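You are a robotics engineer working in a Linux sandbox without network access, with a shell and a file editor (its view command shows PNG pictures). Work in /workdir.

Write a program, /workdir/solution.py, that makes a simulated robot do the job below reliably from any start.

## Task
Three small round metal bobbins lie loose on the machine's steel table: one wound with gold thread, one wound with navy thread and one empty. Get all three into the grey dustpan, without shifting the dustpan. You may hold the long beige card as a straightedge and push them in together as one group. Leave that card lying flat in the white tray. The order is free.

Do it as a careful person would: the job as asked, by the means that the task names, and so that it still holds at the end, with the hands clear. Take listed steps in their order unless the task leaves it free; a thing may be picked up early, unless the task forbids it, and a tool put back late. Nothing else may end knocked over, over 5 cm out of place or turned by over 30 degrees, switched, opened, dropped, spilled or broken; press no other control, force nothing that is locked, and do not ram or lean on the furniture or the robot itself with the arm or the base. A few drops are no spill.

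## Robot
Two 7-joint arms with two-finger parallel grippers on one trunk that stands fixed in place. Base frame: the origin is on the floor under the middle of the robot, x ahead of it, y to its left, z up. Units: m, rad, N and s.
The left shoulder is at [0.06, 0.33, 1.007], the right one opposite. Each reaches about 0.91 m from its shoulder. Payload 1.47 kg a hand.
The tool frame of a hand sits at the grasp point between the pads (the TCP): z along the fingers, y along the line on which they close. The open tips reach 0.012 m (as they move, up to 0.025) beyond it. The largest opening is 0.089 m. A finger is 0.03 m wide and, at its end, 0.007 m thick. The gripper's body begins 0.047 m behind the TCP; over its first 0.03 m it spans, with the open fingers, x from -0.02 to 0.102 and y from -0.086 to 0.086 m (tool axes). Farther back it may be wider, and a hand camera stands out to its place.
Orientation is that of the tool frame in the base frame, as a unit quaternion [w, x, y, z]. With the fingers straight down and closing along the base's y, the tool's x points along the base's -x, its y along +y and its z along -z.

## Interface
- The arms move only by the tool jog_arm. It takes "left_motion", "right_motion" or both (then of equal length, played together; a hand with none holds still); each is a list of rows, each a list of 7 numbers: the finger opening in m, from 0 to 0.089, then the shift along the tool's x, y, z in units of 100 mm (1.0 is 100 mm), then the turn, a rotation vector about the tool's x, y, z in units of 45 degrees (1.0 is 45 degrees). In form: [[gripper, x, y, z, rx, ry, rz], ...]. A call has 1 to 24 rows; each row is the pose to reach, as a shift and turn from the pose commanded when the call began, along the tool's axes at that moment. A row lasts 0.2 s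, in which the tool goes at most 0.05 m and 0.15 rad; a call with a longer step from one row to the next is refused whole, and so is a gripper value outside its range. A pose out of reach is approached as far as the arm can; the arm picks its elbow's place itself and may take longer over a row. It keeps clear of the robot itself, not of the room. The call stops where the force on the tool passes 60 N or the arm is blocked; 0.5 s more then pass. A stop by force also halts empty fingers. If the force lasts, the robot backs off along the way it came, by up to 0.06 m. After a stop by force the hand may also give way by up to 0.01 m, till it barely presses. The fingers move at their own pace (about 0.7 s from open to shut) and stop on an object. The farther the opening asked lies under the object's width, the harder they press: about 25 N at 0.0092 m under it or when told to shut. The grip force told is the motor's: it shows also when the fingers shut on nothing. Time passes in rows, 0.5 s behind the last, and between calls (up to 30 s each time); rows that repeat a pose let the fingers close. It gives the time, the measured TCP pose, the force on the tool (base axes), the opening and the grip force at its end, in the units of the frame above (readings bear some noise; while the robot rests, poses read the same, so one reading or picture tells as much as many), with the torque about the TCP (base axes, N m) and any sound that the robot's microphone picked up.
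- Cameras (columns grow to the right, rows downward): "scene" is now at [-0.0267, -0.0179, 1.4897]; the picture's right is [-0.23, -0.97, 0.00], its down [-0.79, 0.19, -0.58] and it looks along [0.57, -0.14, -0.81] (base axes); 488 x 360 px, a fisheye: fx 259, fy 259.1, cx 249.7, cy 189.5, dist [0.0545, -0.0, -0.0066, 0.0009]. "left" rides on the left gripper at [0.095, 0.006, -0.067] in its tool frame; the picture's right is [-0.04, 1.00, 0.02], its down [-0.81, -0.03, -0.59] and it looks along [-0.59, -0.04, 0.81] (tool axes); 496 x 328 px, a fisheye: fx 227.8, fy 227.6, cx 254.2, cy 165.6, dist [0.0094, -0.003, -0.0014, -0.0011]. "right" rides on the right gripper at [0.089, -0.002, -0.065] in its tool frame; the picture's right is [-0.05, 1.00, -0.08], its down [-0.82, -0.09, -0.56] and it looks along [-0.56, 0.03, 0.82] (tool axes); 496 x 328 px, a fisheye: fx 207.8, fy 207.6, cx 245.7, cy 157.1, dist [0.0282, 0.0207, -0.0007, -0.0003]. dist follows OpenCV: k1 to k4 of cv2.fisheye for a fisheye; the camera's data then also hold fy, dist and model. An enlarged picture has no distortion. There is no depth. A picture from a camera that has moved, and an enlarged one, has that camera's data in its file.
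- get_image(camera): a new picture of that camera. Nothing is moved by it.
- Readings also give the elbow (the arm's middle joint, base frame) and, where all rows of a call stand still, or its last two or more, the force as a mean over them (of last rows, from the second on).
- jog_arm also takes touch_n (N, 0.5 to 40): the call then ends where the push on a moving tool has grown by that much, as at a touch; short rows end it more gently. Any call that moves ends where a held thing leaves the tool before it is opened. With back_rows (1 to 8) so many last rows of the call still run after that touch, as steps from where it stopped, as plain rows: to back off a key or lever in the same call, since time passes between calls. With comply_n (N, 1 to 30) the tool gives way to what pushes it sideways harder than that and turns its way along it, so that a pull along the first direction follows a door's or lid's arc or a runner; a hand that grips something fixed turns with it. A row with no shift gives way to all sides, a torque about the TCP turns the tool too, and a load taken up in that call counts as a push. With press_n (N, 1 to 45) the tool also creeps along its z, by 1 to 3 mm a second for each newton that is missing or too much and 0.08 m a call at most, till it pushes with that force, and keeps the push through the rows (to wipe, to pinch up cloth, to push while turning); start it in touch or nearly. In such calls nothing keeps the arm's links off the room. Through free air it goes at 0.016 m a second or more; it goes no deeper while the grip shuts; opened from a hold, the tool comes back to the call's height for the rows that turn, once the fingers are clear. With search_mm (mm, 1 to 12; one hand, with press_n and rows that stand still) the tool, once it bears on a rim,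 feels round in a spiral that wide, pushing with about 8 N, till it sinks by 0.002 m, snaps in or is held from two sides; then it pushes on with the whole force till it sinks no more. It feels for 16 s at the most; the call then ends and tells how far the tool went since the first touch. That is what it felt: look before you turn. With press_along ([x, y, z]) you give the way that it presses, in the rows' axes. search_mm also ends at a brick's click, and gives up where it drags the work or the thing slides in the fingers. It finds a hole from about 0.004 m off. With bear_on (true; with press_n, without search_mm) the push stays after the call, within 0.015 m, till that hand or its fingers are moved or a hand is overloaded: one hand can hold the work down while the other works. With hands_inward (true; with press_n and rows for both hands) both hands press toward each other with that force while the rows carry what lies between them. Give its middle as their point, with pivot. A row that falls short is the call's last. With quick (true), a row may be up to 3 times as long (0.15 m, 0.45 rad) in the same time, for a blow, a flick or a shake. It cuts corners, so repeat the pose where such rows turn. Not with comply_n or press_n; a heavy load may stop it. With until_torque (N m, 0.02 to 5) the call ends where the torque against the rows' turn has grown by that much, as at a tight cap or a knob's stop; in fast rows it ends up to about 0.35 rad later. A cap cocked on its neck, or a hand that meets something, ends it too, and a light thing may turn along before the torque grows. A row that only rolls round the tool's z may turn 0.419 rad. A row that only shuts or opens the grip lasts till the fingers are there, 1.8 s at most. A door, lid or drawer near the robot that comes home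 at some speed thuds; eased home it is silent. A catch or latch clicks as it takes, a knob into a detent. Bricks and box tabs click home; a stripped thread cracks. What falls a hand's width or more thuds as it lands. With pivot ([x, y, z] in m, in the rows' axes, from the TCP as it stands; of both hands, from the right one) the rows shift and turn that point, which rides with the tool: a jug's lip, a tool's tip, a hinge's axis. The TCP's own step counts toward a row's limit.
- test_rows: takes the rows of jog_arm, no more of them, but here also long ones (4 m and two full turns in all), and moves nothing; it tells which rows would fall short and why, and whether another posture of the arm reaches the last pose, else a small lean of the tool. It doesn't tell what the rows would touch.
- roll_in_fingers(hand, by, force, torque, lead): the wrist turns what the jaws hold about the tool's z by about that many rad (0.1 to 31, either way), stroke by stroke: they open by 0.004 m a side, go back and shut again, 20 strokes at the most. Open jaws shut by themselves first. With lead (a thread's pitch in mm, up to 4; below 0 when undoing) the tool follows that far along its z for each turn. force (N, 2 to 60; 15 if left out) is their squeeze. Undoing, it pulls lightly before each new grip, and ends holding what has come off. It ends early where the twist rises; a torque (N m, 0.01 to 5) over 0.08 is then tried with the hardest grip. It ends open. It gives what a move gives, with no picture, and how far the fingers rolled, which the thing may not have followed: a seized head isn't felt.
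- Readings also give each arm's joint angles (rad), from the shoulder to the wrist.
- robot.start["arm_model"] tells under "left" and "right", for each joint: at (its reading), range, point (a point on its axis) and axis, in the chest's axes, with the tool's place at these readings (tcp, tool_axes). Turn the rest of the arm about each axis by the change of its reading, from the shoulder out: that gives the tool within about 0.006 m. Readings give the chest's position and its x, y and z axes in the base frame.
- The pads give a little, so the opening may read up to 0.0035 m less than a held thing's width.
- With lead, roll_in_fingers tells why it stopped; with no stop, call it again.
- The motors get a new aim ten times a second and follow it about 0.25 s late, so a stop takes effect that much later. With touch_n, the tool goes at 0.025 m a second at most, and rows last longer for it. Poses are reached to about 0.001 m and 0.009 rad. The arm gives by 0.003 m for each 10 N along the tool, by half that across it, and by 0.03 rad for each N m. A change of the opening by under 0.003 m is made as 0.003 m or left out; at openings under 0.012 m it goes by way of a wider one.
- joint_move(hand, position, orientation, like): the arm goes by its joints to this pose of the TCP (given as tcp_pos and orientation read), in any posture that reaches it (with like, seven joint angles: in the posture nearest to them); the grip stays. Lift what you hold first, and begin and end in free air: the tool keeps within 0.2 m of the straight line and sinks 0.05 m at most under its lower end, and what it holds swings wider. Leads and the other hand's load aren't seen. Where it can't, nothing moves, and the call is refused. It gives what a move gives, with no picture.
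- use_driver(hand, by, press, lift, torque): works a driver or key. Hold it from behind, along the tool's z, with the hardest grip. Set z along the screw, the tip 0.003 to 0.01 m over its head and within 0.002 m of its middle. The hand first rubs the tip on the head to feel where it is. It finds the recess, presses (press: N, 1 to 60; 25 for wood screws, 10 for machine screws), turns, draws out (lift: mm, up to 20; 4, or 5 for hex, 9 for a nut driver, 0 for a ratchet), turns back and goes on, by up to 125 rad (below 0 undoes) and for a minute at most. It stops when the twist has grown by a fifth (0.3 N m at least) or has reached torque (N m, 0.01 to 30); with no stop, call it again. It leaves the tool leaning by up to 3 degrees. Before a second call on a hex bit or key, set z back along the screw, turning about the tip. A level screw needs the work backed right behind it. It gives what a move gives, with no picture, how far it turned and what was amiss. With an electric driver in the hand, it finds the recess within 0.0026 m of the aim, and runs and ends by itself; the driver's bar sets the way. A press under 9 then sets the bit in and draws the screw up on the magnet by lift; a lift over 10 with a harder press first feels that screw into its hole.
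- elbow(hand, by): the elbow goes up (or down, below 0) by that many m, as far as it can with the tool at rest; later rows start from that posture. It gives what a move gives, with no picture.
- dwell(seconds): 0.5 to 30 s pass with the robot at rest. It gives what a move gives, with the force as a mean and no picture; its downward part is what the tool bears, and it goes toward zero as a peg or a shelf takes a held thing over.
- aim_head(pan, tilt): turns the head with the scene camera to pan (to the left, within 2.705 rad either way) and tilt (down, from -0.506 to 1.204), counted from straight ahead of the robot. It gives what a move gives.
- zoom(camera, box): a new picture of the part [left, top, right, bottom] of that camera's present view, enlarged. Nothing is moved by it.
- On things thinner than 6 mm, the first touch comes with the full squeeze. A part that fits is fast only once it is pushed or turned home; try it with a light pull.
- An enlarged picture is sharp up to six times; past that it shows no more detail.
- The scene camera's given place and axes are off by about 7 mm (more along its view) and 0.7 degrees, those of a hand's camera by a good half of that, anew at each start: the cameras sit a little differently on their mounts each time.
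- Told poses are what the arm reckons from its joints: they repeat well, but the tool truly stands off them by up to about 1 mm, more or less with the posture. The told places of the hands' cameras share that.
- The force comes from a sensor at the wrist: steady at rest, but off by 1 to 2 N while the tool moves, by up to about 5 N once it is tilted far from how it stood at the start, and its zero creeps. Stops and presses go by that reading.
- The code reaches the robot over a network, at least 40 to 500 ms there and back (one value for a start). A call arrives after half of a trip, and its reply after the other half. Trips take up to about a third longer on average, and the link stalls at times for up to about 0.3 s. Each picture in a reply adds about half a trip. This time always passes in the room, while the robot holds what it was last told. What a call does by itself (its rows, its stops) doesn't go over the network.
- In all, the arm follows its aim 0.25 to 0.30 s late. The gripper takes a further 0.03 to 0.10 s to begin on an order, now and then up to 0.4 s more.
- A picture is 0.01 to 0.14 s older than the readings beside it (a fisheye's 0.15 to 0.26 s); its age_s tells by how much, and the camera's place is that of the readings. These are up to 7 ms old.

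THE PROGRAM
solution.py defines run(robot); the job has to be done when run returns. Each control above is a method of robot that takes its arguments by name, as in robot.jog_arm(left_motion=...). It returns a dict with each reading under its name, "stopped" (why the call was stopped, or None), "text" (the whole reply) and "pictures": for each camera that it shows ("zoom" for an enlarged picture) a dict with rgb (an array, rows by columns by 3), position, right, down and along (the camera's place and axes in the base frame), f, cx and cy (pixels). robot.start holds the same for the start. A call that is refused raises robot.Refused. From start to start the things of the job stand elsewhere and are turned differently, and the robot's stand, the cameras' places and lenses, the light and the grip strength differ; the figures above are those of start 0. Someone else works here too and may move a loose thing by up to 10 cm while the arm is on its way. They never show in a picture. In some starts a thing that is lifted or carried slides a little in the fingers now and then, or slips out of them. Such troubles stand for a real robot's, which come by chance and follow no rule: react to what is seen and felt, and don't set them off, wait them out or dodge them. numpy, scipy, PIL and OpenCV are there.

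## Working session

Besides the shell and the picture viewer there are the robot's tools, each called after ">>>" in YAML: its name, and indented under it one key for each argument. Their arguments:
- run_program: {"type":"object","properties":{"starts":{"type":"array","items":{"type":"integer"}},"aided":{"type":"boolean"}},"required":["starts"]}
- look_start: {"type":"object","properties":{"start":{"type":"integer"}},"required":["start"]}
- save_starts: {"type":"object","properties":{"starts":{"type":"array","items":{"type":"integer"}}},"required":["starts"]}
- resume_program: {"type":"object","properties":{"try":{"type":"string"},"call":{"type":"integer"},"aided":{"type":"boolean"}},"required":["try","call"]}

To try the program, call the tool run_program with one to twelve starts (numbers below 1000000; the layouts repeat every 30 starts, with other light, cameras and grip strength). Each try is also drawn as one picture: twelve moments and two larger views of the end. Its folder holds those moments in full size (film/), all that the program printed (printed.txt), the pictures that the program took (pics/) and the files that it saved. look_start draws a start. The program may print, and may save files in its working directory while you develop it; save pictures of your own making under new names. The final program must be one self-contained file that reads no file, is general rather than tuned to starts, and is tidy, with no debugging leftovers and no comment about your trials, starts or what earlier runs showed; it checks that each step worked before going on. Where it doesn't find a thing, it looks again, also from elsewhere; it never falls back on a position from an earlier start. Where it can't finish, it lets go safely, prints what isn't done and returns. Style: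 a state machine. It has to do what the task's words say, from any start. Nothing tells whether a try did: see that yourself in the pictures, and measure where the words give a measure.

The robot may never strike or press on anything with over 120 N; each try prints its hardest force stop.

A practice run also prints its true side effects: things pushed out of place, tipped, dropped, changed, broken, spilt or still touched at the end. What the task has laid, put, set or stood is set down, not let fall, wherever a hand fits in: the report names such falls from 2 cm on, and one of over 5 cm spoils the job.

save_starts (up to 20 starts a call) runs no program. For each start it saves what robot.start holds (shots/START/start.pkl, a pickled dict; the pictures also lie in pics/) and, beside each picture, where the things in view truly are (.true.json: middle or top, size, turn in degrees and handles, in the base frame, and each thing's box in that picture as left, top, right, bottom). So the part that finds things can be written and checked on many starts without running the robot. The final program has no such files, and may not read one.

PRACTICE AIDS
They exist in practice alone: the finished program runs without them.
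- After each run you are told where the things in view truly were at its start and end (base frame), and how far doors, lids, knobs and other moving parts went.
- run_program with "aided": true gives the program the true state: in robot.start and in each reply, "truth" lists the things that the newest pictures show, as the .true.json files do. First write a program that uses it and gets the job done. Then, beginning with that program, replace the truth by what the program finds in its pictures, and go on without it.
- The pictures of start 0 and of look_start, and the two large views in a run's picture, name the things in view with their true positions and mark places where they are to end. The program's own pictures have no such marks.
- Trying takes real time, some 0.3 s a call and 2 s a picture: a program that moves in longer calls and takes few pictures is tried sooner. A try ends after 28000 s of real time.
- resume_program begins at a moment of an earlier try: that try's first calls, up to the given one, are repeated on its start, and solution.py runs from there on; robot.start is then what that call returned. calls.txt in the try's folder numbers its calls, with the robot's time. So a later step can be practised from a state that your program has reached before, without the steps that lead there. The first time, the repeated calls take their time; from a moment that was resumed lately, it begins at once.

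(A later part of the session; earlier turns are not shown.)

```bash
cd /workdir/dev && cat p2_motion.py
```

```text
from p1_vision import *
#CUT

# ---------------------------------------------------------------- the arms

DOWN = np.diag([-1.0, 1.0, -1.0])                               # fingers down, closing along y
LEVEL = np.array([[0.0, 0, 1], [-1, 0, 0], [0, -1, 0]])         # fingers along x, one over the other
SAFE_HEIGHT = 0.12                                              # of the TCP over the table, for moves by the joints
TOUCH = 3.0


class Setback(Exception):
    """A step didn't work out."""


class Shortfall(Setback):
    """A hand didn't get all the way to its aim."""


def tip_reach(opening):
    """How far the fingertips stand beyond the TCP."""
    return np.interp(opening, [0.025, 0.04, 0.06, 0.089], [0.024, 0.023, 0.020, 0.012])


@dataclass
class Pose:
    position: np.ndarray
    axes: np.ndarray
    opening: float

    @classmethod
    def standing(cls, xy, z, axes, opening):
        """The pose with the fingertips round xy and their lowest corner at the height z."""
        tips = at_height(xy, z + 0.015 * abs(axes[2, 0]))
        return cls(tips - tip_reach(opening) * axes[:, 2], axes, opening)

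    def shifted(self, vector):
        return replace(self, position=self.position + vector)

    def backed(self, length):
        return self.shifted(-length * self.axes[:, 2])

    def at_height(self, z):
        return replace(self, position=at_height(self.position, z))

    def tip_height(self):
        return self.position[2] + tip_reach(self.opening) * self.axes[2, 2] - 0.015 * abs(self.axes[2, 0])

    def hull(self):
        """Points on the outside of the fingers, the gripper's body, its camera and the wrist."""
        half, tip = self.opening / 2, tip_reach(self.opening)
        profile = [(half, tip), (half + 0.007, tip), (half + 0.012, tip - 0.02), (half + 0.02, tip - 0.04)]
        points = [(x, side * y, z) for x in (-0.015, 0, 0.015) for side in (-1, 1) for y, z in profile]
        points += [(x, y * (half + 0.042), z) for y in np.linspace(-1, 1, 7)
                   for z, xs in ((-0.047, np.linspace(-0.02, 0.102, 7)), (-0.11, (-0.04, 0.04))) for x in xs]
        points += [(0.115, y, z) for y in (-0.03, 0.03) for z in (-0.07, -0.11)]
        points += [(x, y, z) for x, y in 0.05 * circle(8) for z in (-0.16, -0.21, -0.26)]
        return np.array(points) @ self.axes.T + self.position


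def interpolate(poses, step, turn=0.12):
    """The poses after the first one, with so many between them that none is over step or turn from the last."""
    result = []
    for a, b in zip(poses, poses[1:]):
        shift, twist = b.position - a.position, Rotation.from_matrix(a.axes.T @ b.axes).as_rotvec()
        count = 1 + int(max(np.linalg.norm(shift) / step, np.linalg.norm(twist) / turn))
        result += [Pose(a.position + k * shift, a.axes @ Rotation.from_rotvec(k * twist).as_matrix(), b.opening)
                   for k in np.arange(1, count + 1) / count]
    return result


class Chain:
    """The kinematics of one arm, in the base frame."""

    def __init__(self, start, hand):
        model, chest, origin = start["arm_model"][hand], np.array(start["chest axes"]), start["chest position"]
        self.zero, self.limits = np.array(model["at"]), np.array(model["range"]).T
        self.points, self.axes = np.array(model["point"]) @ chest + origin, np.array(model["axis"]) @ chest
        self.axes /= np.linalg.norm(self.axes, axis=1, keepdims=True)
        self.tcp, self.tool = np.array(model["tcp"]) @ chest + origin, (np.array(model["tool_axes"]) @ chest).T

    def forward(self, joints):
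        """The tool's position and axes, and the Jacobian."""
        turn, shift, points, axes = np.eye(3), np.zeros(3), [], []
        turns = Rotation.from_rotvec(self.axes * (joints - self.zero)[:, None]).as_matrix()
        for point, axis, own in zip(self.points, self.axes, turns):
            points.append(turn @ point + shift)
            axes.append(turn @ axis)
            turn, shift = turn @ own, shift + turn @ (point - own @ point)
        position = turn @ self.tcp + shift
        return position, turn @ self.tool, np.hstack([np.cross(axes, position - points), 0.3 * np.array(axes)]).T

    def solve(self, pose, joints, upright=False):
        """Joint angles near the given ones that reach the pose with the elbow bent and the wrist off its stops, or None."""
        joints = np.array(joints, float)
        for attempt in range(40):
            position, axes, jacobian = self.forward(joints)
            error = np.r_[pose.position - position, 0.3 * Rotation.from_matrix(pose.axes @ axes.T).as_rotvec()]
            settling = upright and attempt < 10
            if np.linalg.norm(error) < 5e-4 and not settling:
                return joints if joints[3] > 0.7 and np.abs(joints[4::2]).max() < 2.92 else None
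            inverse = jacobian.T @ np.linalg.inv(jacobian @ jacobian.T + 1e-4 * np.eye(6))
            wish = -0.7 * settling * joints * (np.arange(7) == 2)
            change = inverse @ (error - jacobian @ wish) + wish
            joints = np.clip(joints + change / max(1, np.abs(change).max() / 0.4), *(self.limits + [[0.12], [-0.12]]))
        return None

    def follow(self, joints, poses):
        """The joint angles after jogging through the poses from the given ones, or None."""
        for pose in interpolate([Pose(*self.forward(joints)[:2], 0.0), *poses], 0.025, 0.1):
            before, joints = joints, self.solve(pose, joints)
            if joints is None or np.abs(joints - before).max() > 0.6:
                return None
        return joints


class Arm:
    def __init__(self, robot, hand):
        self.robot, self.hand, self.reading = robot, hand, dict(robot.start)
        self.side = 1 if hand == "left" else -1
        self.chain = Chain(robot.start, hand)
        self.rest = Pose(np.array([0.27, 0.59 * self.side, 1.2]), rot_z(2.05 * self.side) @ DOWN, 0.05)
        self.holding = False
        self.camera_error = None                                # of the camera's told place, in the tool frame
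        camera, pose = View.of(robot.start["pictures"][hand]), self.pose
        self.camera = replace(camera, position=(camera.position - pose.position) @ pose.axes,
                              axes=camera.axes @ pose.axes)

    @property
    def pose(self):
        axes = Rotation.from_quat(np.roll(self.reading[f"{self.hand}_orientation"], -1)).as_matrix()
        return Pose(np.array(self.reading[f"{self.hand}_tcp_pos"]), axes, self.reading[f"{self.hand}_opening"])

    @property
    def joints(self):
        return np.array(self.reading[f"{self.hand}_joint angles"])

    @property
    def torque(self):
        return np.array(self.reading[f"{self.hand}_torque"])

    def call(self, control, **arguments):
        try:
            reply = getattr(self.robot, control)(**arguments)
        except self.robot.Refused as refusal:
            raise Setback(f"{control} was refused: {refusal}") from None
        self.reading.update(reply)
        return reply

    def posture(self, pose):
        """Joint angles for the pose with the elbow up, from which jogs stay off the joints' limits, or None."""
        bearing = heading(pose.position - self.chain.points[1])
        if pose.axes[2, 2] > -0.7:
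            seed = [1.2, 0.4, 0, 2.1, -1.3, 1.8, 1.05]
        else:
            seed = [-self.side * bearing, 0.4, 0, 1.5, 0, 1.3, wrap(self.side * (heading(pose.axes[:, 0]) - bearing))]
        return self.chain.solve(pose, seed, upright=True)

    def reaches(self, poses):
        """Whether the arm can travel to the first pose and jog on through the others."""
        joints = self.posture(poses[0])
        return joints is not None and self.chain.follow(joints, poses) is not None

    def sweep(self, poses):
        """The hand's poses on its way through the given ones by the joints."""
        postures = [self.joints, *map(self.posture, poses)]
        return [Pose(*self.chain.forward(joints)[:2], self.pose.opening)
                for a, b in zip(postures, postures[1:]) for joints in np.linspace(a, b, 25)]

    def travel(self, pose):
        orientation = np.roll(Rotation.from_matrix(pose.axes).as_quat(), 1)
        reply = self.call("joint_move", hand=self.hand, position=pose.position.tolist(),
                          orientation=orientation.tolist(), like=self.posture(pose).tolist())
        if reply["stopped"]:
            raise Setback(reply["stopped"])

    def jog(self, poses, step=0.035, turn=0.12, **options):
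        """Moves through the poses on straight lines. Returns whether a touch that was asked for ended the move."""
        path = interpolate([self.pose, *poses], step, turn)
        for first in range(0, len(path), 24):
            part, base = path[first:first + 24], self.pose
            rows = [np.r_[0.0 if self.holding else np.clip(pose.opening, 0, 0.089),
                          (pose.position - base.position) @ base.axes / 0.1,
                          Rotation.from_matrix(base.axes.T @ pose.axes).as_rotvec() / (np.pi / 4)].tolist()
                    for pose in part]
            stopped = self.call("jog_arm", **{f"{self.hand}_motion": rows}, **options)["stopped"]
            if stopped and "as much as was asked" in stopped:
                return True
            if stopped:
                raise Setback(stopped)
            miss = (self.pose.position - part[-1].position) * [1, 1, "press_n" not in options]
            if np.linalg.norm(miss) > 0.008 or np.abs(self.pose.axes - part[-1].axes).max() > 0.06:
                raise Shortfall(f"the {self.hand} hand fell short of its aim")
        return False

    def feel(self, *poses, step=0.003):
        return self.jog(poses, step, 0.03, touch_n=TOUCH)

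    def shut(self):
        """Shuts the fingers and returns the width that stays between them."""
        self.holding = True
        self.jog([self.pose] * 3)
        return self.pose.opening

    def open(self, *openings):
        self.holding = False
        self.jog([replace(self.pose, opening=opening) for opening in openings])

    def look(self, centre, radius):
        """An enlarged picture of a level disc, with the camera's place corrected as far as it is known."""
        pose = self.pose
        camera = replace(self.camera, position=pose.position + pose.axes @ self.camera.position,
                         axes=self.camera.axes @ pose.axes.T)
        box = camera.box_round(centre + at_height(radius * circle(12), 0.0))
        view = View.of(self.call("zoom", camera=self.hand, box=box)["pictures"]["zoom"])
        if self.camera_error is not None:
            view.position -= pose.axes @ self.camera_error
        return view

    def calibrate(self, sightings):
        """Works out the camera's error from (tool axes, camera's place, point seen) of one point, seen from
        several sides. Returns where the point is."""
        blocks = []
        for axes, camera, point in sightings:
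            ray = point - camera
            blocks.append(np.c_[np.eye(2), np.c_[np.eye(2), -ray[:2] / ray[2]] @ axes])
        system = np.vstack([*blocks, 0.15 * np.eye(5)[2:]])
        seen = np.concatenate([*(point[:2] for _, _, point in sightings), np.zeros(3)])
        solution = np.linalg.lstsq(system, seen, rcond=None)[0]
        if DEBUG: print('calib', self.hand, (solution*1000).round(1), ((system @ solution - seen)*1000).round(1)[:-3])
        if np.abs(system @ solution - seen)[:-3].max() > 0.004:
            raise Setback("the thing wasn't in the same place in all pictures")
        self.camera_error = solution[2:]
        return solution[:2]
#CUT
```

```bash
cd /workdir/dev && cat p3_plan.py
```

```text
from p2_motion import *
#CUT

# ---------------------------------------------------------------- planning

BARE_DEPTH = 0.22           # bare steel from the table's front edge to the cloth
MACHINE_DEPTH = 0.305       # from the front edge to where the machine hangs over the table
BOBBIN_OPENING, RELEASE_OPENING = 0.048, 0.04
CARRY_HEIGHT = 0.016
CARD_ANGLE, CARD_INSET = np.radians(30), 0.018      # how the card lies on the table's edge to be taken
CARD_BITE = 0.018                                   # how far the fingers reach onto its faces
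CARD_SLACK, CARD_PLAY = 0.007, np.radians(14)       # of the card between fingers that steer it


@dataclass
class Block:
    """An obstacle: a footprint between two heights."""
    footprint: Thing
    top: float
    bottom: float = 0.0

    def gap(self, points):
        return np.max([self.footprint.gap(points), points[..., 2] - self.top, self.bottom - points[..., 2]], 0)


def clearance(points, blocks):
    return min((block.gap(points).min() for block in blocks), default=1.0)


def hulls(poses):
    return np.vstack([pose.hull() for pose in poses])


def cheapest(options, works):
    """Of (cost, option) pairs, the option of least cost that works, or None."""
    return next((option for _, option in sorted(options, key=lambda pair: pair[0])[:120] if works(option)), None)


def pitched(yaw, degrees):
    return rot_z(yaw) @ rot_y(np.radians(degrees)) @ LEVEL


@dataclass
class Bench:
    """What lies where on the table, and the moves that fit between it."""
    table: float
    edge: Thing
    pan: Thing
    tray: Thing
    failures: list          # places and headings at which a grip has failed
    card: Thing = None
    bobbins: tuple = ()

    def region(self):
        return self.edge.part([0.13, -0.05], (0.4, 1.3))

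    def floor(self, xy):
        """The height of what a thing at xy lies on."""
        return self.table + PAN_FLOOR * (self.pan.gap(xy) < 0) + TRAY_FLOOR * (self.tray.gap(xy) < 0)

    def in_pan(self, xy):
        return self.pan.gap(xy) < 0 and self.pan.local(xy)[0] < 0.032

    def loose_bobbins(self):
        return [xy for xy in self.bobbins if not self.in_pan(xy)]

    def add_bobbins(self, view):
        """Takes in the bobbins that a view shows; the hole in the dustpan's handle isn't one."""
        hole = view.points(view.pixels(at_height(self.pan.world([-0.22, 0]), self.table + 0.06)),
                           self.table + BOBBIN_HEIGHT)
        for score, xy in find_bobbins(view, self.table, self.region()):
            if DEBUG and score > 4: print((round(score), *(xy*1000).astype(int).tolist()), end=' ')
            known = any(distance(xy, other) < 0.02 for other in self.bobbins)
            printed = self.card is not None and self.card.gap(xy) < 0 and score < 12
            if score > 6 and distance(xy, hole) > 0.03 and self.edge.local(xy)[0] > 0 and not known and not printed:
                self.bobbins = (*self.bobbins, xy)[:3]

    def untried(self, xy, yaw, radius):
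        return all(distance(xy, bad.xy) > radius or abs(wrap(yaw - bad.yaw, np.pi)) > 0.4 for bad in self.failures)

    def machine(self):
        return Block(self.edge.part([MACHINE_DEPTH + 0.5, 0], (1.0, 3.0)), self.table + 0.7, self.table + 0.095)

    def walls(self):
        """Those of the tray and the dustpan, and the dustpan's handle."""
        parts = [(self.pan.part([-0.1, 0], (0.016, PAN_SIZE[1])), PAN_HEIGHT),
                 (self.pan.part([-0.168, 0], (0.135, 0.03)), 0.064)]
        width, length = self.tray.size
        for side in (-0.5, 0.5):
            parts += [(self.tray.part([side * (width - TRAY_WALL), 0], (TRAY_WALL, length)), TRAY_HEIGHT),
                      (self.tray.part([0, side * (length - TRAY_WALL)], (width, TRAY_WALL)), TRAY_HEIGHT)]
            parts += [(self.pan.part([x + 0.018, side * 0.24], (0.036, 0.008)),
                       np.interp(x, [-0.055, 0.098], [PAN_HEIGHT, 0.007])) for x in np.arange(-0.108, 0.1, 0.036)]
        return [Block(footprint, self.table + height) for footprint, height in parts]

    def fixtures(self):
        return [self.machine(), *self.walls()]

    def furniture(self):
        return [*self.fixtures(), Block(self.edge.part([0.5, 0], (1.0, 3.0)), self.table)]

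    def bobbin_blocks(self, but=(0.0, 0.0)):
        return [Block(Thing(xy, 0.0, (0.023, 0.023)), self.floor(xy) + BOBBIN_HEIGHT)
                for xy in self.bobbins if distance(xy, but) > 0.018]

    def card_blocks(self):
        return [Block(self.card, self.table + CARD_THICKNESS)] if self.card else []

    def room(self, xy):
        """How far places on the table are from the tray, the dustpan, the bobbins and the cloth."""
        things = [self.tray, self.pan, self.pan.part([-0.168, 0], (0.135, 0.03)),
                  *(block.footprint for block in self.bobbin_blocks())]
        return np.min([BARE_DEPTH - self.edge.local(xy)[..., 0], *(thing.gap(xy) for thing in things)], 0)

    def bare_spots(self):
        """Places of bare table in front of the robot, the roomiest first."""
        spots = self.edge.world(grid(np.arange(0.05, 0.17, 0.02), np.arange(-0.3, 0.1, 0.02))).reshape(-1, 2)
        room = np.min([self.room(spots), self.edge.local(spots)[:, 0],
                       *(block.footprint.gap(spots) for block in self.card_blocks())], 0)
        return spots[np.argsort(-room)[:12]]

    def viewpoints(self, arm, point, length):
        """Poses that aim the tool at a point from that far: from three sides first, then from others."""
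        bearing, poses = heading(point - arm.chain.points[0]), []
        for roll in np.linspace(-2.1, 2.1, 7):
            options = [(lean, Pose(point, rot_z(bearing) @ rot_y(-lean) @ rot_z(np.pi + roll) @ DOWN,
                                   arm.pose.opening).backed(length / np.cos(lean))) for lean in (0, 0.2, 0.35, 0.5, 0.65)]
            pose = cheapest(options, lambda p: clearance(p.hull(), self.fixtures()) > 0.015 and arm.reaches([p]))
            poses += [pose] if pose else []
        return [poses[k] for k in dict.fromkeys([len(poses) // 2, 0, len(poses) - 1, *range(len(poses))]) if poses]

    def bobbin_grip(self, arm, xy, margin):
        """The poses over and at a bobbin with most room for the hand, or None."""
        fixed, floor = self.fixtures() + self.bobbin_blocks(but=xy), self.floor(xy)
        options = []
        for yaw in np.radians(np.arange(0, 360, 10)):
            for lean in (0, 0.17, -0.17, 0.33, -0.33, 0.45, -0.45):
                pose = Pose.standing(xy, floor + 0.001, rot_z(yaw) @ rot_y(lean) @ DOWN, BOBBIN_OPENING)
                poses = [pose.backed(0.09 / np.cos(lean)), pose]
                points = hulls([*poses, pose.backed(0.03)])
                outward = (pose.position - arm.chain.points[0])[:2] @ pose.axes[:2, 2] >= 0
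                room = clearance(points, fixed) if outward and self.untried(xy, yaw, 0.008) else -1.0
                if room > margin:
                    room = 0.1 * min(room, 0.06) + min(room, 0.025) + min(room, clearance(points, self.card_blocks()), 0.01)
                    options.append((0.03 * abs(lean) - room - 0.001 * pose.axes[1, 0] * arm.side, poses))
        return cheapest(options, arm.reaches)

    def pan_spots(self):
        """Free places in the dustpan, each with the ways that lead there: straight, by the mouth, over a wall."""
        spots = [(-0.03, -0.055), (-0.03, 0.055), (-0.03, 0.0), (0.012, -0.03), (0.012, 0.03)]
        ways = [[], [(0.15, 0.0)]]
        for side in (-1, 1):
            across = [(0.07, 0.175 * side), (0.07, 0.06 * side)]
            ways += [across, [(-0.15, 0.175 * side), *across], [(-0.16, 0.075 * side)]]
        return [[self.pan.world([*way, spot]) for way in ways] for spot in spots
                if all(distance(self.pan.world(spot), xy) > 0.042 for xy in self.bobbins if self.in_pan(xy))]

    def bobbin_carry(self, arm, joints, start, xy, spots):
        """Poses that take the bobbin at xy, as low as can be, to over the first of the spots in reach, or None."""
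        blocks, depth = self.walls() + self.bobbin_blocks(but=xy), self.edge.local(xy)[0]
        outset = [xy] + [xy - (depth - 0.21) * rot_z(self.edge.yaw)[:2, 0]] * int(depth > 0.24)
        start = replace(start, opening=2 * BOBBIN_RADIUS)
        yaw, lean = heading(-start.axes[:, 0]), np.arcsin(start.axes[2, 0])
        for ways in spots:
            options = []
            for way, turn in product(ways, (0, -0.7, 0.7, -1.4, 1.4)):
                corners = np.vstack([*outset, way])
                lengths = np.r_[0, np.cumsum(distance(corners[1:], corners[:-1]))]
                poses = [Pose.standing(corner, self.table + CARRY_HEIGHT,
                                       rot_z(yaw + k * turn) @ rot_y((1 - k) * lean) @ DOWN, start.opening)
                         for corner, k in zip(corners, lengths / lengths[-1])]
                poses = poses[:1] + interpolate(poses, 0.025, 0.11)
                points = np.array([pose.hull() for pose in poses])
                lifts = np.max([(block.footprint.gap(points) < 0.02) * (block.top + 0.006 - points[..., 2])
                                for block in blocks], (0, 2))
                lifts = ndimage.maximum_filter1d(np.maximum(lifts, 0), 3)
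                headroom = self.machine().gap(points + lifts[:, None, None] * UP).min()
                if lifts.max() < 0.08 and headroom > 0 and (self.edge.local(way[:-1])[:, 0] > 0.03).all():
                    poses = [pose.shifted(lift * UP) for pose, lift in zip(poses, lifts)]
                    options.append((20 * (lifts.max() - min(headroom, 0.02)) + lengths[-1] + 0.02 * abs(turn), poses))
            path = cheapest(options, lambda poses: arm.chain.follow(joints, poses) is not None)
            if path:
                return path
        return None

    def bobbin_job(self, arms, xy):
        """The arm for a bobbin, its grip and the spots to carry it to: in the dustpan, or else for the left arm
        on the table where the right one reaches it. None if neither arm can."""
        relay = [[spot[None]] for spot in self.bare_spots() if distance(spot, arms["right"].chain.points[0]) < 0.64]
        for margin in (0.008, -0.002):
            for arm, spots in ((arms["right"], self.pan_spots()), (arms["left"], relay)):
                grip = self.bobbin_grip(arm, xy, margin)
                if grip and self.bobbin_carry(arm, arm.posture(grip[-1]), grip[-1], xy, spots):
                    return arm, grip, spots
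        return None

    def face_grip(self, card):
        """The poses, from above, that end with the fingers round an overhanging card's faces; or None.
        The wrist then has to fit between the shoulders."""
        slant = wrap(card.yaw - self.edge.yaw, np.pi)
        card = replace(card, yaw=self.edge.yaw + slant)
        for along in np.copysign([0.04, 0.05, 0.06], slant):
            tips = at_height(card.world([CARD_BITE - card.size[0] / 2, along]), self.table + CARD_THICKNESS / 2)
            grip = Pose(tips, pitched(card.yaw, 0), 0.03).backed(tip_reach(0.0))
            before = grip.backed(0.04)
            poses = [replace(before.shifted(SAFE_HEIGHT * UP), axes=pitched(card.yaw, 12)), before, grip]
            if (-0.145 < before.backed(0.26).position[1] < 0.18
                    and clearance(hulls(interpolate(poses, 0.02)), self.furniture()) > 0.004):
                return poses
        return None

    def card_carry(self, card, grip, pitch):
        """For a card taken with that grip: the poses to over the tray; then the pose in which its far edge
        stands on the tray's floor and those in which the lower finger lets its near edge down."""
        tray = replace(self.tray, yaw=wrap(self.tray.yaw - 0.7, np.pi) + 0.7)
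        along, _, middle = (at_height(card.xy, self.table) - grip.position) @ grip.axes
        width, reach, far = card.size[0], middle + card.size[0] / 2, 0.065

        def holding(xy, height, yaw, degrees):
            return Pose(at_height(xy, self.table + height), pitched(yaw, degrees), 0.0).backed(reach)

        inward, goal = grip.backed(-reach).position + 0.06 * rot_z(self.edge.yaw)[:, 0], tray.world([far, along])
        carry = [grip.shifted(0.01 * UP), grip.backed(-0.01).shifted(0.04 * UP),
                 holding(inward, 0.075, heading(grip.axes[:, 2]), 12),
                 holding(tray.world([0.03, along]), 0.06, max(tray.yaw, 0.3), pitch),
                 holding(goal, 0.052, tray.yaw, 55)]
        lay = [holding(goal, TRAY_FLOOR + 0.002, tray.yaw, 55)]
        for behind, degrees in ((width - 0.009, 62), (width + 0.016, 68)):
            axes = pitched(tray.yaw, degrees)
            lower_tip = at_height(tray.world([far - behind, along]), self.table + TRAY_FLOOR + 0.008)
            lay.append(Pose(lower_tip - 0.0275 * axes[:, 1], axes, 0.055).backed(tip_reach(0.055)))
        return carry, lay

    def card_stowage(self, arm, card):
        """The poses that take the card as it lies, carry it as level as can be and lay it down; or None."""
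        approach = self.face_grip(card) if self.untried(card.xy, card.yaw, 0.04) else None
        for pitch in (22, 55) if approach else ():
            carry, lay = self.card_carry(card, approach[-1], pitch)
            if (clearance(hulls(interpolate(carry, 0.02)), self.fixtures()) > 0.004
                    and arm.reaches([*approach, *carry, *lay])):
                return approach, carry, lay
        return None

    def card_routes(self):
        """Pairs (cost, the card's places) for ways onto the table's edge. Fingers astride the card can only turn
        it and shift it sideways, so each way is a turn, a shift, a turn and a shift."""
        card, edge, routes = self.card, self.edge, []
        tightest = min(self.room(card.outline()).min(), 0.005) - 0.003
        for turn, shift, side in product(np.radians(np.arange(-150, 151, 15)), np.arange(-10, 11) * 0.02, (-1, 1)):
            turned = replace(card, yaw=card.yaw + turn)
            halt = turned.part([shift, 0], card.size)
            rest = wrap(edge.yaw + side * CARD_ANGLE - halt.yaw, np.pi)
            rest *= abs(rest) > 0.1
            aimed = replace(halt, yaw=halt.yaw + rest)
            depths = edge.local([card.xy, halt.xy])[:, 0]
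            run = (CARD_INSET - depths[1]) / np.cos(aimed.yaw - edge.yaw)
            route = [card, turned, halt, aimed, aimed.part([run, 0], card.size)]
            legs = np.abs([0.1 * turn, shift, 0.1 * rest, run])
            if (turn and depths[0] < 0.03) or ((shift or rest) and not 0.03 < depths[1] < BARE_DEPTH):
                continue
            room = self.room(np.array([Thing(a.xy + k * (b.xy - a.xy), a.yaw + k * (b.yaw - a.yaw), card.size).outline()
                                       for a, b, leg in zip(route, route[1:], legs)
                                       for k in np.linspace(0, 1, int(leg / 0.015) + 2)[1:]])).min(1)
            if room.min() > tightest and room[-1] > 0.005:
                wrist = abs(route[-1].xy[1] - 0.01 - 0.27 * np.sin(wrap(aimed.yaw, np.pi))) * legs[:3].any()
                cramped = np.maximum(0.02 - room, 0).sum() + max(wrist - 0.1, 0)
                routes.append((legs.sum() + 0.03 * np.count_nonzero(legs) + wrist + 5 * cramped, route))
        return routes

    def card_steering(self, arm, route):
        """The poses, from above, of fingers that steer the card along the route without squeezing it; or None.
        After a long way they stop short of the edge, for another look."""
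        *halts, berth = route
        if distance(halts[0].xy, berth.xy) > 0.045 or any(abs(halt.yaw - berth.yaw) > 0.3 for halt in halts):
            berth = berth.part([0.018 / np.cos(berth.yaw - self.edge.yaw), 0], berth.size)
        places = halts[:1]
        for a, b in zip(halts, [*halts[1:], berth]):
            shift, turn = np.sign(np.round([a.local(b.xy)[0], b.yaw - a.yaw], 4))
            places += [b.part([shift * CARD_SLACK / 2, 0], b.size, turn * CARD_PLAY), b] if shift or turn else []
        for roll in (np.pi / 2, -np.pi / 2):
            poses = []
            for place in places:
                lean = 0.015 * (self.edge.local(place.xy)[0] < 0.05)    # lifts the outer finger clear of the edge
                axes = rot_y(lean) @ rot_z(place.yaw + roll) @ DOWN
                poses.append(Pose.standing(place.xy, self.table, axes, place.size[0] + CARD_SLACK))
            if clearance(hulls(poses[:1] + interpolate(poses, 0.02)), self.fixtures()) > 0.003:
                for aside in (0.03, 0.0):
                    above = poses[0].at_height(self.table + SAFE_HEIGHT).shifted(aside * poses[0].axes[:, 0])
                    if clearance(above.hull(), self.fixtures()) > 0.01 and arm.reaches([above, *poses]):
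                        return [above, *poses]
        return None

    def card_slide(self, arms):
        """The arm and its poses that steer the card to where the left hand can take it, or None."""
        routes = [(cost, route) for cost, route in self.card_routes() if self.face_grip(route[-1])]
        for arm in (arms["left"], arms["right"]):
            route = cheapest(routes, lambda r: self.card_steering(arm, r) and self.card_stowage(arms["left"], r[-1]))
            if route:
                return arm, self.card_steering(arm, route)
        return None

    def card_nudge(self, arm):
        """For a card that rests on the tray's rim: the poses, from above, of a stroke just over the rim that
        pushes the card off it, to the side where most of it lies. Or None."""
        card, tray, options = self.card, self.tray, []
        side, lengths = np.sign(tray.gap(card.xy)), np.arange(0.01, 0.16, 0.005)
        height = self.table + TRAY_HEIGHT * tray.size[1] / TRAY_SIZE[1] + 0.002
        for quarter, roll in product(range(4), (0, np.pi)):
            yaw = card.yaw + quarter * np.pi / 2
            way = rot_z(yaw)[:2, 0]
            room = side * tray.gap(card.outline() + lengths[:, None, None] * way)
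            costs = np.maximum(0.025 - room, 0).mean(1) + 0.002 * lengths
            length, behind = lengths[np.argmin(costs)], card.xy - (card.size[quarter % 2] / 2 + 0.015) * way
            if self.edge.local(card.xy + length * way)[0] > 0.03:
                first, last = (Pose.standing(behind + k * way, height, rot_z(yaw + roll) @ DOWN, 0.03)
                               for k in (-0.025, length))
                options.append((costs.min(), [first.backed(0.08), first, last]))
        return cheapest(options, lambda poses: clearance(hulls(poses), self.fixtures()) > 0 and arm.reaches(poses))

    def edge_probe(self, arm, near):
        """The poses, from above, that lay the side of the fingers against the table's front edge; or None."""
        options = []
        for offset in np.arange(-0.12, 0.13, 0.02):
            for flip in (0, np.pi):
                outside, inside = (Pose.standing(self.edge.world([x - 0.015, self.edge.local(near)[1] + offset]),
                                                 self.table - 0.01, rot_z(self.edge.yaw + flip) @ DOWN, 0.015)
                                   for x in (-0.03, 0.0))
                room = clearance(hulls([outside, inside]), self.fixtures() + self.card_blocks())
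                options.append((0.05 * abs(offset) - min(room, 0.015),
                                [outside.at_height(self.table + SAFE_HEIGHT), outside, inside]))
        return cheapest(options, arm.reaches)
#CUT
```

```bash
cd /workdir/dev && head -c 29000 p4_job.py
```

```text
from p3_plan import *
#CUT

# ---------------------------------------------------------------- the job

TABLE_GUESS = 0.92                                          # serves only till a finger has felt the table
HEAD_AIMS = [(-0.05, 0.81), (0.12, 0.86), (-0.2, 0.76)]
BOBBIN_VIEW, CARD_VIEW = 0.11, 0.17                         # from how far a hand looks at them
SETBACKS_ALLOWED = 10                                       # for the bobbins, and again for the card
STEPS_ALLOWED = 120


class State(Enum):
    SURVEY = auto()
    GAUGE_TABLE = auto()
    SEARCH = auto()
    PICK_BOBBIN = auto()
    PLACE_BOBBIN = auto()
    MEASURE_CARD = auto()
    SLIDE_CARD = auto()
    TAKE_CARD = auto()
    LAY_CARD = auto()
    CHECK_CARD = auto()
    PUSH_CARD_OFF_RIM = auto()
    LET_GO = auto()
    END = auto()


class Job:
    """The state machine: each state is the method of its name, and returns the next state."""

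    def __init__(self, robot):
        self.robot = robot
        self.arms = {hand: Arm(robot, hand) for hand in ("right", "left")}
        self.left = self.arms["left"]
        self.bench = self.panorama = None
        self.table = None                   # its height, as felt
        self.edge_point = None              # a point of its front edge, as felt
        self.scene_shift = np.zeros(3)      # brings the head camera in line with the hand cameras
        self.landmark = None                # a thing's place, by a hand camera, that the head camera saw elsewhere
        self.aim = 0
        self.failures = []
        self.load = None                    # what the picking state hands on to the placing state
        self.part = "bobbins"
        self.setbacks = {"bobbins": 0, "card": 0}
        self.card_stowed = False

    def run(self):
        state = State.SURVEY
        for step in range(STEPS_ALLOWED):
            if state is State.END:
                break
            if DEBUG: print(f'\n{state.name} @{max(a.reading["time_s"] for a in self.arms.values())}', end=' ')
            try:
                state = getattr(self, state.name.lower())()
            except Setback as setback:
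                print(f"{state.name}: {setback}")
                self.setbacks[self.part] += 1
                state = State.LET_GO if sum(self.setbacks.values()) <= 2 * SETBACKS_ALLOWED else State.END
        self.finish()

    def finish(self):
        try:
            self.let_go()
            self.clear_hands()
        except Setback as setback:
            print(f"The hands may not be clear: {setback}")
        stowed = len(self.bench.bobbins) - len(self.bench.loose_bobbins()) if self.bench else 0
        if stowed < 3:
            print(f"Not done: only {stowed} of the 3 bobbins were seen in the dustpan.")
        if not self.card_stowed:
            print("Not done: the card wasn't seen lying flat in the tray.")
        if stowed == 3 and self.card_stowed:
            print("Done: the three bobbins are in the dustpan and the card lies flat in the tray.")

    # ---- moving and looking

    def travel(self, arm, pose):
        """Takes a hand to a pose in free air, with the other one out of the way."""
        for other in self.arms.values():
            if other is not arm:
                self.park(other)
        self.swing(arm, pose)

    def swing(self, arm, pose):
        """Moves by the joints, with halts nearer the robot where the direct way isn't clear."""
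        self.rise(arm)
        near, far = (end.shifted([-0.09, 0, 0.03]) for end in (arm.pose, pose))
        ways = [way for way in ([pose], [far, pose], [near, pose], [near, far, pose], [arm.rest, pose])
                if all(arm.posture(halt) is not None for halt in way)]
        blocks = self.bench.furniture() if self.bench else []
        way = max(ways, key=lambda halts: min(round(clearance(hulls(arm.sweep(halts)), blocks), 3), 0.02))
        if DEBUG and (len(way) > 1 or clearance(hulls(arm.sweep(way)), blocks) < 0.015): print('way', len(way), round(clearance(hulls(arm.sweep(way)), blocks),3), end=' ')
        for halt in way:
            arm.travel(halt)

    def rise(self, arm):
        height = (self.table or TABLE_GUESS) + SAFE_HEIGHT
        if arm.pose.position[2] < height - 0.015:
            with suppress(Shortfall):
                arm.jog([arm.pose.backed(0.045)], step=0.02)
            arm.jog([arm.pose.at_height(max(height, arm.pose.position[2]))])

    def park(self, arm):
        if distance(arm.pose.position, arm.rest.position) > 0.02:
            self.swing(arm, arm.rest)

    def clear_hands(self):
        for arm in self.arms.values():
            self.park(arm)

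    def take_panorama(self):
        pan, tilt = HEAD_AIMS[self.aim % len(HEAD_AIMS)]
        self.robot.aim_head(pan=pan, tilt=tilt)
        wide = View.of(self.robot.get_image(camera="scene")["pictures"]["scene"])
        boxes = [wide.box_round(wide.position + at_height([middle, 0] + 0.25 * circle(4), 1.0) @ wide.axes)
                 for middle in (-0.645, -0.215, 0.215, 0.645)]
        return stitch([View.of(self.robot.zoom(camera="scene", box=box)["pictures"]["zoom"]) for box in boxes])

    def read_panorama(self):
        view, table = replace(self.panorama, position=self.panorama.position + self.scene_shift), self.table or TABLE_GUESS
        bench = Bench(table, find_edge(view, table), find_pan(view, table), find_tray(view, table), self.failures)
        if not (bench.edge and bench.pan and bench.tray):
            self.aim += 1
            raise Setback("the head camera doesn't show the table's edge, the dustpan and the tray")
        bench.card = find_card(view, table, bench.region())
        bench.add_bobbins(view)
        if self.landmark is not None:
            places = [block.footprint.xy for block in bench.bobbin_blocks() + bench.card_blocks()]
            error = min((self.landmark - xy for xy in places), key=np.linalg.norm, default=np.ones(2))
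            if np.linalg.norm(error) < 0.04:
                self.align(bench, error)
            self.landmark = None
        self.bench = self.align(bench, np.zeros(2))

    def align(self, bench, error):
        """Shifts all that the head camera saw by its error, but keeps the table's edge where it was felt."""
        self.scene_shift[:2] += error
        bench.bobbins = tuple(xy + error for xy in bench.bobbins)
        for thing in filter(None, (bench.edge, bench.pan, bench.tray, bench.card)):
            thing.xy = thing.xy + error
        if self.edge_point is not None:
            bench.edge.xy = bench.edge.world([bench.edge.local(self.edge_point)[0], 0])
        return bench

    def agrees(self, seen, expected):
        """Whether a hand camera sees a thing where it is expected. If not, the next survey settles why."""
        if DEBUG: print('agree', ((seen-expected)*1000).round(1), end=' ')
        if distance(seen, expected) > 0.01:
            self.landmark = seen
            return False
        self.align(self.bench, seen - expected)
        return True

    def study(self, arm, point, length, radius, find, first=(), calibrate=True):
        """The thing that find(view) makes out from close by near a point, or None. The first time, a hand looks
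        from three sides, which tells its camera's error."""
        calibrated, sightings, misses = arm.camera_error is not None or not calibrate, [], 0
        for pose in [*(first if calibrated else ()), *self.bench.viewpoints(arm, point, length)]:
            self.travel(arm, pose)
            view = arm.look(point, radius)
            thing = find(view)
            if thing and calibrated:
                return thing
            if thing:
                sightings.append((arm.pose.axes, view.position, at_height(thing.xy, point[2])))
            if len(sightings) == 3:
                return replace(thing, xy=arm.calibrate(sightings))
            misses += not thing
            if misses > 1 + len(sightings):
                break
        return None

    def study_bobbin(self, arm, xy, first=()):
        floor = self.bench.floor(xy)

        def find(view):
            seen = [place for score, place in find_bobbins(view, floor, Thing(xy, 0.0, (0.09, 0.09))) if score > 4.5]
            return Thing(min(seen, key=lambda place: distance(place, xy))) if seen else None

        bobbin = self.study(arm, at_height(xy, floor + BOBBIN_HEIGHT), BOBBIN_VIEW, 0.07, find, first)
        if bobbin is None:
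            raise Setback("the bobbin isn't where it was seen")
        return bobbin.xy

    def study_card(self, arm, flat=True):
        level, region = self.table + (0 if flat else TRAY_HEIGHT / 2), Thing(self.bench.card.xy, 0.0, (0.34, 0.34))

        def find(view):
            card = find_card(view, level, region)
            return whole(card) if flat else card

        card = self.study(arm, at_height(region.xy, level + CARD_THICKNESS / 2), CARD_VIEW, 0.15, find, calibrate=flat)
        if card is None:
            raise Setback("the card isn't where it was seen")
        return card

    def study_tray(self):
        """Measures the tray from above, and returns the view."""
        tray = self.bench.tray
        middle = at_height(tray.xy, self.table + TRAY_FLOOR)
        for turn in (0, 0.7, -0.7):
            axes = rot_z(wrap(tray.yaw + 0.7, np.pi) - 0.7 + np.pi + turn) @ rot_y(0.2) @ DOWN
            pose = Pose(middle, axes, self.left.pose.opening).backed(0.22)
            if self.left.reaches([pose]):
                self.travel(self.left, pose)
                view = self.left.look(middle + TRAY_HEIGHT * UP, 0.17)
                seen = find_tray_from_above(view, self.table, tray)
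                if seen:
                    self.bench.tray = seen
                    return view
        raise Setback("the tray isn't where it was seen")

    # ---- states

    def survey(self):
        self.clear_hands()
        self.panorama = self.take_panorama()
        self.read_panorama()
        return self.next_step() if self.table else State.GAUGE_TABLE

    def next_step(self):
        bench = self.bench
        if self.setbacks["bobbins"] < SETBACKS_ALLOWED and (bench.loose_bobbins() or len(bench.bobbins) < 3):
            self.part = "bobbins"
            return State.PICK_BOBBIN if bench.loose_bobbins() else State.SEARCH
        if self.setbacks["card"] < SETBACKS_ALLOWED:
            self.part = "card"
            on_table = bench.card and bench.tray.gap(bench.card.outline()).min() > -0.012
            return State.MEASURE_CARD if on_table else State.CHECK_CARD
        return State.END

    def gauge_table(self):
        arm = self.arms["right"]
        options = [[Pose.standing(spot, TABLE_GUESS + height, rot_z(-np.pi / 2) @ DOWN, 0.02)
                    for height in (0.1, 0.035, -0.04)] for spot in self.bench.bare_spots()]
        poses = cheapest(enumerate(options), arm.reaches)
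        if poses is None:
            raise Setback("no bare spot of the table is in reach")
        self.travel(arm, poses[0])
        arm.jog([poses[0]] * 2 + [poses[1]])
        if not arm.feel(poses[2]):
            raise Setback("the fingers didn't meet the table")
        self.table = arm.pose.tip_height()
        if DEBUG: print('table', round(self.table,4), end=' ')
        self.rise(arm)
        self.read_panorama()
        return self.next_step()

    def search(self):
        """Looks over the table with the hands for what the head camera doesn't show."""
        bench = self.bench
        self.aim += 1
        stations = [bench.pan.xy, *bench.edge.world([(0.13, y) for y in (-0.5, -0.3, -0.1, 0.08, 0.26)])]
        for xy in stations:
            arm, point = self.arms["left" if xy[1] > 0 else "right"], at_height(xy, self.table)
            for pose in bench.viewpoints(arm, point, 0.2)[:1]:
                self.travel(arm, pose)
                view = arm.look(point, 0.17)
                bench.card = bench.card or find_card(view, self.table, bench.region())
                bench.add_bobbins(view)
            if bench.card if self.part == "card" else bench.loose_bobbins() or len(bench.bobbins) == 3:
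                return self.next_step()
        self.setbacks[self.part] += 2
        raise Setback("the card isn't to be seen" if self.part == "card" else "a bobbin isn't to be seen")

    def pick_bobbin(self):
        bench = self.bench
        for xy in sorted(bench.loose_bobbins(), key=lambda place: distance(place, bench.pan.xy)):
            job = bench.bobbin_job(self.arms, xy)
            if job:
                break
        else:
            self.failures.clear()
            raise Setback("no hand gets at the bobbin")
        arm, (above, grip), spots = job
        if arm.camera_error is None:
            xy = max(bench.loose_bobbins(), key=lambda b: len(bench.viewpoints(arm, at_height(b, self.table), BOBBIN_VIEW)))
            return State.PICK_BOBBIN if self.agrees(self.study_bobbin(arm, xy), xy) else State.SURVEY
        seen = self.study_bobbin(arm, xy, [above])
        if not self.agrees(seen, xy):
            return State.SURVEY
        if np.abs(arm.pose.axes - above.axes).max() > 0.05:
            self.travel(arm, above)
        grip = grip.shifted(at_height(seen - xy, 0.0))
        self.failures.append(Thing(seen, heading(grip.axes[:, 0])))
        touched = arm.feel(above, grip.backed(0.02), step=0.005) or arm.feel(grip, grip.shifted(-0.008 * UP))
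        if DEBUG: print('tip', round((arm.pose.tip_height()-self.table)*1000,1), end=' ')
        if not touched or arm.pose.tip_height() > bench.floor(seen) + 0.0075:
            raise Setback("the fingers didn't get down beside the bobbin")
        arm.jog([grip.shifted((arm.pose.tip_height() - grip.tip_height() + 0.003) * UP)])
        if not 0.007 < arm.shut() < 0.032:
            raise Setback("the fingers didn't shut on the bobbin")
        if DEBUG: print('width', arm.pose.opening, arm.reading[arm.hand+'_ft_force'], end=' ')
        self.failures.pop()
        self.load = arm, seen, [[way + seen - xy for way in ways] for ways in spots]
        return State.PLACE_BOBBIN

    def place_bobbin(self):
        arm, xy, spots = self.load
        path = self.bench.bobbin_carry(arm, arm.joints, arm.pose, xy, spots)
        if path is None:
            raise Setback("there is no free way to the dustpan")
        arm.jog([arm.pose.shifted(0.006 * UP), *path], step=0.026)
        if arm.pose.opening < 0.007:
            raise Setback("the bobbin has left the fingers")
        if not arm.feel(path[-1].shifted((self.table - 0.003 - path[-1].tip_height()) * UP)):
            raise Setback("the bobbin didn't come to rest on anything")
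        if DEBUG: print('set', round((arm.pose.tip_height()-self.table)*1000,1), end=' ')
        arm.open(0.032, RELEASE_OPENING)
        return State.SURVEY

    def measure_card(self):
        bench = self.bench
        in_reach = len(bench.viewpoints(self.left, at_height(bench.card.xy, self.table), CARD_VIEW)) > 3
        card = self.study_card(self.left if in_reach else self.arms["right"])
        if not self.agrees(card.xy, bench.card.xy):
            return State.SURVEY
        self.study_tray()
        bench.card = card
        if DEBUG: print('at', (bench.edge.local(card.xy)*1000).round(1), round(np.degrees(wrap(card.yaw-bench.edge.yaw,np.pi)),1), card.size, end=' ')
        return State.TAKE_CARD if self.edge_known(card.xy) and bench.card_stowage(self.left, card) else State.SLIDE_CARD

    def slide_card(self):
        job = self.bench.card_slide(self.arms)
        if job is None:
            self.failures.clear()
            raise Setback("there is no free way for the card to the table's edge")
        arm, (above, first, *poses) = job
        if not self.edge_known(poses[-1].position):
            self.feel_edge(poses[-1].position)
            return State.SLIDE_CARD
        self.travel(arm, above)
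        arm.jog([above] * 3)
        card = self.bench.card
        seen = find_card(arm.look(at_height(card.xy, self.table), 0.13), self.table, replace(card, size=(0.3, 0.3)))
        if DEBUG: print('seen', seen and ((card.local(seen.xy)*1000).round(1), round(np.degrees(wrap(seen.yaw-card.yaw,np.pi)),1), seen.size), end=' ')
        if seen is None or card.gap(seen.outline()).max() > 0.008:
            raise Setback("the card isn't where it was seen")
        if arm.feel(first.backed(0.015), step=0.005) or not arm.feel(first.backed(-0.006)):
            raise Setback("the fingers didn't get down to the table")
        if DEBUG: print('tip', round((arm.pose.tip_height()-self.table)*1000,1), len(poses), end=' ')
        if arm.pose.tip_height() > self.table + 0.002:
            raise Setback("the fingers didn't get down astride the card")
        arm.jog([pose.at_height(arm.pose.position[2]) for pose in poses], step=0.008, turn=0.07, press_n=4.0)
        return State.SURVEY

    def edge_known(self, near):
        return self.edge_point is not None and distance(self.edge_point, near) < 0.16

    def feel_edge(self, near):
        arm, edge = self.left, self.bench.edge
        poses = self.bench.edge_probe(arm, near)
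        if poses is None:
            raise Setback("the table's edge is out of reach")
        above, outside, inside = poses
        inward = rot_z(edge.yaw)[:, 0]
        self.travel(arm, above)
        arm.jog([above] * 2 + [outside.backed(0.025)], step=0.025)
        if arm.feel(outside, step=0.005) or not arm.feel(inside.shifted(0.02 * inward)):
            raise Setback("the table's edge isn't where it was seen")
        self.edge_point = (arm.pose.backed(-0.02).position + 0.015 * inward)[:2]
        if DEBUG: print('edge', (edge.local(self.edge_point)*1000).round(1), end=' ')
        self.align(self.bench, np.zeros(2))
        arm.jog([outside], step=0.015)

    def take_card(self):
        arm, card = self.left, self.bench.card
        (above, before, grip), *self.load = self.bench.card_stowage(arm, card)
        self.failures.append(card)
        self.travel(arm, above)
        arm.jog([above] * 2 + [before], step=0.025, turn=0.1)
        if arm.feel(grip, step=0.004):
            raise Setback("the fingers met something on their way round the card")
        if not 0.001 < arm.shut() < 0.007:
            raise Setback("the fingers didn't shut on the card")
        self.failures.pop()
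        return State.LAY_CARD

    def lay_card(self):
        arm, (carry, lay) = self.left, self.load
        arm.jog(carry[:1], step=0.004)
        arm.jog(carry[1:], step=0.02, turn=0.1)
        if DEBUG: self.robot.get_image(camera='left')
        for _ in range(4):
            if arm.pose.opening < 0.001:
                raise Setback("the card has left the fingers")
            hover, unloaded = arm.pose, arm.torque
            arm.feel(lay[0], step=0.004)
            if DEBUG: print('down', ((arm.pose.position-lay[0].position)*1000).round(1), (arm.torque-unloaded).round(2), end=' ')
            if arm.pose.position[2] < lay[0].position[2] + 0.02:
                break
            lengthwise = lay[0].axes[:, 0]      # an end has met the rim, and the torque tells which
            aside = 0.012 * np.sign(np.cross(arm.torque - unloaded, UP) @ lengthwise) * lengthwise
            lay = [pose.shifted(aside) for pose in lay]
            arm.jog([hover, hover.shifted(aside)], step=0.01)
        arm.open(0.013, 0.02, 0.027, 0.034, 0.041, 0.048, 0.055)
        if arm.feel(*lay[1:], step=0.005):
            raise Setback("the fingers met something as they let the card down")
        return State.SURVEY

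    def check_card(self):
        bench = self.bench
        view = self.study_tray()
        card = find_card(view, self.table + TRAY_FLOOR, replace(bench.tray, size=(0.4, 0.4)))
        if card is None:
            return State.PUSH_CARD_OFF_RIM if bench.card else State.SEARCH
        if DEBUG: print('gap', bench.tray.gap(card.outline()).max().round(4), end=' ')
        self.card_stowed = whole(card) and bench.tray.gap(card.outline()).max() < 0.002 - TRAY_WALL
        bench.card = bench.card or card
        return State.END if self.card_stowed else State.PUSH_CARD_OFF_RIM

    def push_card_off_rim(self):
        arm, bench = self.left, self.bench
        bench.card = self.study_card(arm, flat=False)
        if DEBUG: print(bench.card, end=' ')
        poses = bench.card_nudge(arm)
        if poses is None:
            raise Setback("the fingers can't get at the card on the tray's rim")
        self.setbacks["card"] += 1
        self.travel(arm, poses[0])
        arm.feel(*poses, step=0.005)
        return State.SURVEY

    def let_go(self):
        """Sets down what a hand still holds."""
        for arm in self.arms.values():
            if arm.holding:
                if arm.pose.opening > 0.001:
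                    arm.feel(arm.pose.at_height(self.table))
                arm.open(arm.pose.opening + 0.01, RELEASE_OPENING)
        return State.SURVEY


def run(robot):
    Job(robot).run()
#CUT
```

```bash
cd /workdir/dev && cat t2.py t6.py m.py t9.py; ls /workdir /workdir/runs | head -80; ls /workdir/shots
```

```text
from data import *
from p3_plan import *
import time,sys,types,os
np.set_printoptions(precision=3,suppress=True,linewidth=200)
EDGE=pickle.load(open('/workdir/dev/edges.pkl','rb'))
def mk(s):
    e,T,z=EDGE[s]; d,_=load(s%20); rob=types.SimpleNamespace(start=d)
    th=lambda t:Thing(np.array(t['centre'][:2]),wrap(np.radians(t['yaw']),np.pi),np.array(t['size'][:2]))
    t=T['dustpan_top']; pan=Thing(np.array(t['top'][:2]),np.radians(t['yaw'])).part([0.026,0],PAN_SIZE)
    return Bench(z,e,pan,th(T['issue tray']),[],th(T['fly pattern']),tuple(np.array(T[k]['centre'][:2]) for k in T if 'bobbin' in k)),Arm(rob,'left'),Arm(rob,'right')
def bob(b,A):
    o=''
    for xy in sorted(b.bobbins,key=lambda xy:distance(xy,b.pan.xy)):
        j=b.bobbin_job(A,xy)
        if j is None: o+='NOGRIP '
        else:
            a,g,sp=j; c=b.bobbin_carry(a,a.posture(g[1]),g[1],xy,sp)
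            o+=f"[{a.hand[0]} l{np.degrees(np.arcsin(g[1].axes[2,0])):.0f} c{clearance(hulls(g),b.fixtures()+b.bobbin_blocks(xy))*1000:.0f} h{round((max(p.tip_height() for p in c)-b.table)*1000)} v{len(b.viewpoints(a,at_height(xy,b.table+.011),.11))}] "
        b.bobbins=tuple(q for q in b.bobbins if q is not xy)+((b.pan_spots()[0][0][-1]),)
    return o
def card(b,A):
    o=''
    for it in range(5):
        st=b.card_stowage(A['left'],b.card)
        if st: return o+f"OK y {b.card.xy[1]:.2f} a {np.degrees(wrap(b.card.yaw,np.pi)):.0f} wrist {st[0][1].backed(.26).position[1]:.2f} pitch {np.degrees(np.arcsin(-st[1][3].axes[2,2])):.0f} room {b.room(b.card.outline()).min():.3f}"
        t0=time.time(); j=b.card_slide(A)
        if j is None: return o+f'NOSLIDE routes {len(b.card_routes())} {time.time()-t0:.0f}s'
        p=j[1][-1]; o+=f'{j[0].hand[0]}{len(j[1])//2-1} {time.time()-t0:.1f}s '
        b.card=Thing(p.backed(-0.018).position[:2],wrap(heading(p.axes[:,1]),np.pi)+0.03,b.card.size)
    return o+'LOOP'
def one(s):
    b,L,R=mk(s); A={'left':L,'right':R}; o=f'{s} '
    if 'b' in sys.argv[1]: o+=bob(b,A)
    if 'c' in sys.argv[1]: b.bobbins=(); o+=card(b,A)
    return o
if __name__=='__main__':
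    from multiprocessing import Pool
    for o in Pool(2).imap(one,[int(a) for a in sys.argv[2:]] or list(EDGE)): print(o,flush=True)
from t2 import *
import p1_vision
pat,z=sys.argv[1],float(sys.argv[2])
ims=[]
for s,n,v in runpanos(pat,eval(sys.argv[3])):
    e=find_edge(v,z); t=find_tray(v,z); p=find_pan(v,z); p1_vision.DEBUG=True; c=find_card(v,z,e.part([0.13,-0.05],(0.4,1.3))); p1_vision.DEBUG=False
    print(n,'tray',t.xy,round(t.yaw,2),t.size,'pan',p.xy,round(p.yaw,2),c and (c.xy,round(c.yaw,2),c.size))
    P=grid(np.arange(0.78,0.33,-0.001),np.arange(0.55,-0.6,-0.001)); im=u8(v.sample(v.rgb,at_height(P,z)))
    def draw(th,col):
        q=th.outline(); cv2.polylines(im,[np.c_[(0.55-q[:,1])*1000,(0.78-q[:,0])*1000].round().astype(np.int32)],True,col,1)
    draw(t,(255,0,0)); draw(p,(0,255,0))
    if c and len(ims)==0:
        b=Bench(z,e,p,t,[],c); _,L,R=mk(30)
        r=cheapest([(k,r) for k,r in b.card_routes() if b.face_grip(r[-1])],lambda r:b.card_steering(L,r) and b.card_stowage(L,r[-1]))
        for q in r or []: draw(q,(0,0,255)); print('   ',q.xy,round(np.degrees(q.yaw)),b.room(q.outline()).min().round(3))
    ims.append(im)
save(sys.argv[4] if len(sys.argv)>4 else 'a.png',np.vstack(ims[:3]))
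import sys,glob; from common import *
ims=[]
for a in sys.argv[3:]:
    r,ns=a.split(':')
    for n in ns.split(','):
        ims.append(cv2.imread(glob.glob(f'/workdir/runs/{r}*/pics/{int(n):03d}_*.png')[0])[...,::-1])
mont(ims,int(sys.argv[1]),'/workdir/dev/a.png',float(sys.argv[2]))
from t2 import *
import inspect,p1_vision as V
src=inspect.getsource(find_card).replace("    labels = ndimage","    ims.append(np.vstack([u8(view.sample(view.rgb,points)),*[u8(np.dstack([a]*3)) for a in (beige*1000,view.sample(likeness,points)*255,mask*255.)]])); print(seed,own,grey)\n    labels = ndimage")
ims=[]; exec(src)
for s,n,v in runpanos(sys.argv[1],eval(sys.argv[3])):
    z=float(sys.argv[2]); e=find_edge(v,z); print(find_card(v,z,e.part([0.13,-0.05],(0.4,1.3))))
save('a.png',np.hstack(ims))
/workdir:
dev
pics
runs
shots
solution.py
start0

/workdir/runs:
002_start1
004_start0
005_start0
006_start30
006_start31
006_start32
006_start33
006_start34
006_start35
006_start36
006_start37
006_start38
006_start39
006_start40
006_start41
007_start42
007_start43
007_start44
007_start46
007_start47
007_start48
007_start49
007_start50
007_start51
007_start53
007_start54
007_start57
008_start60
008_start64
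009_start60
009_start61
009_start62
009_start63
009_start65
009_start68
009_start70
009_start74
009_start76
009_start83
009_start87
009_start88
010_start88
011_start88
012_start63
013_start63
014_start65
015_start65
016_start65
017_start40
018_start45
018_start52
018_start55
018_start63
018_start65
018_start88
0
1
10
11
12
13
14
15
16
17
18
19
2
20
21
22
23
24
25
26
27
28
29
3
4
5
6
7
8
9
```

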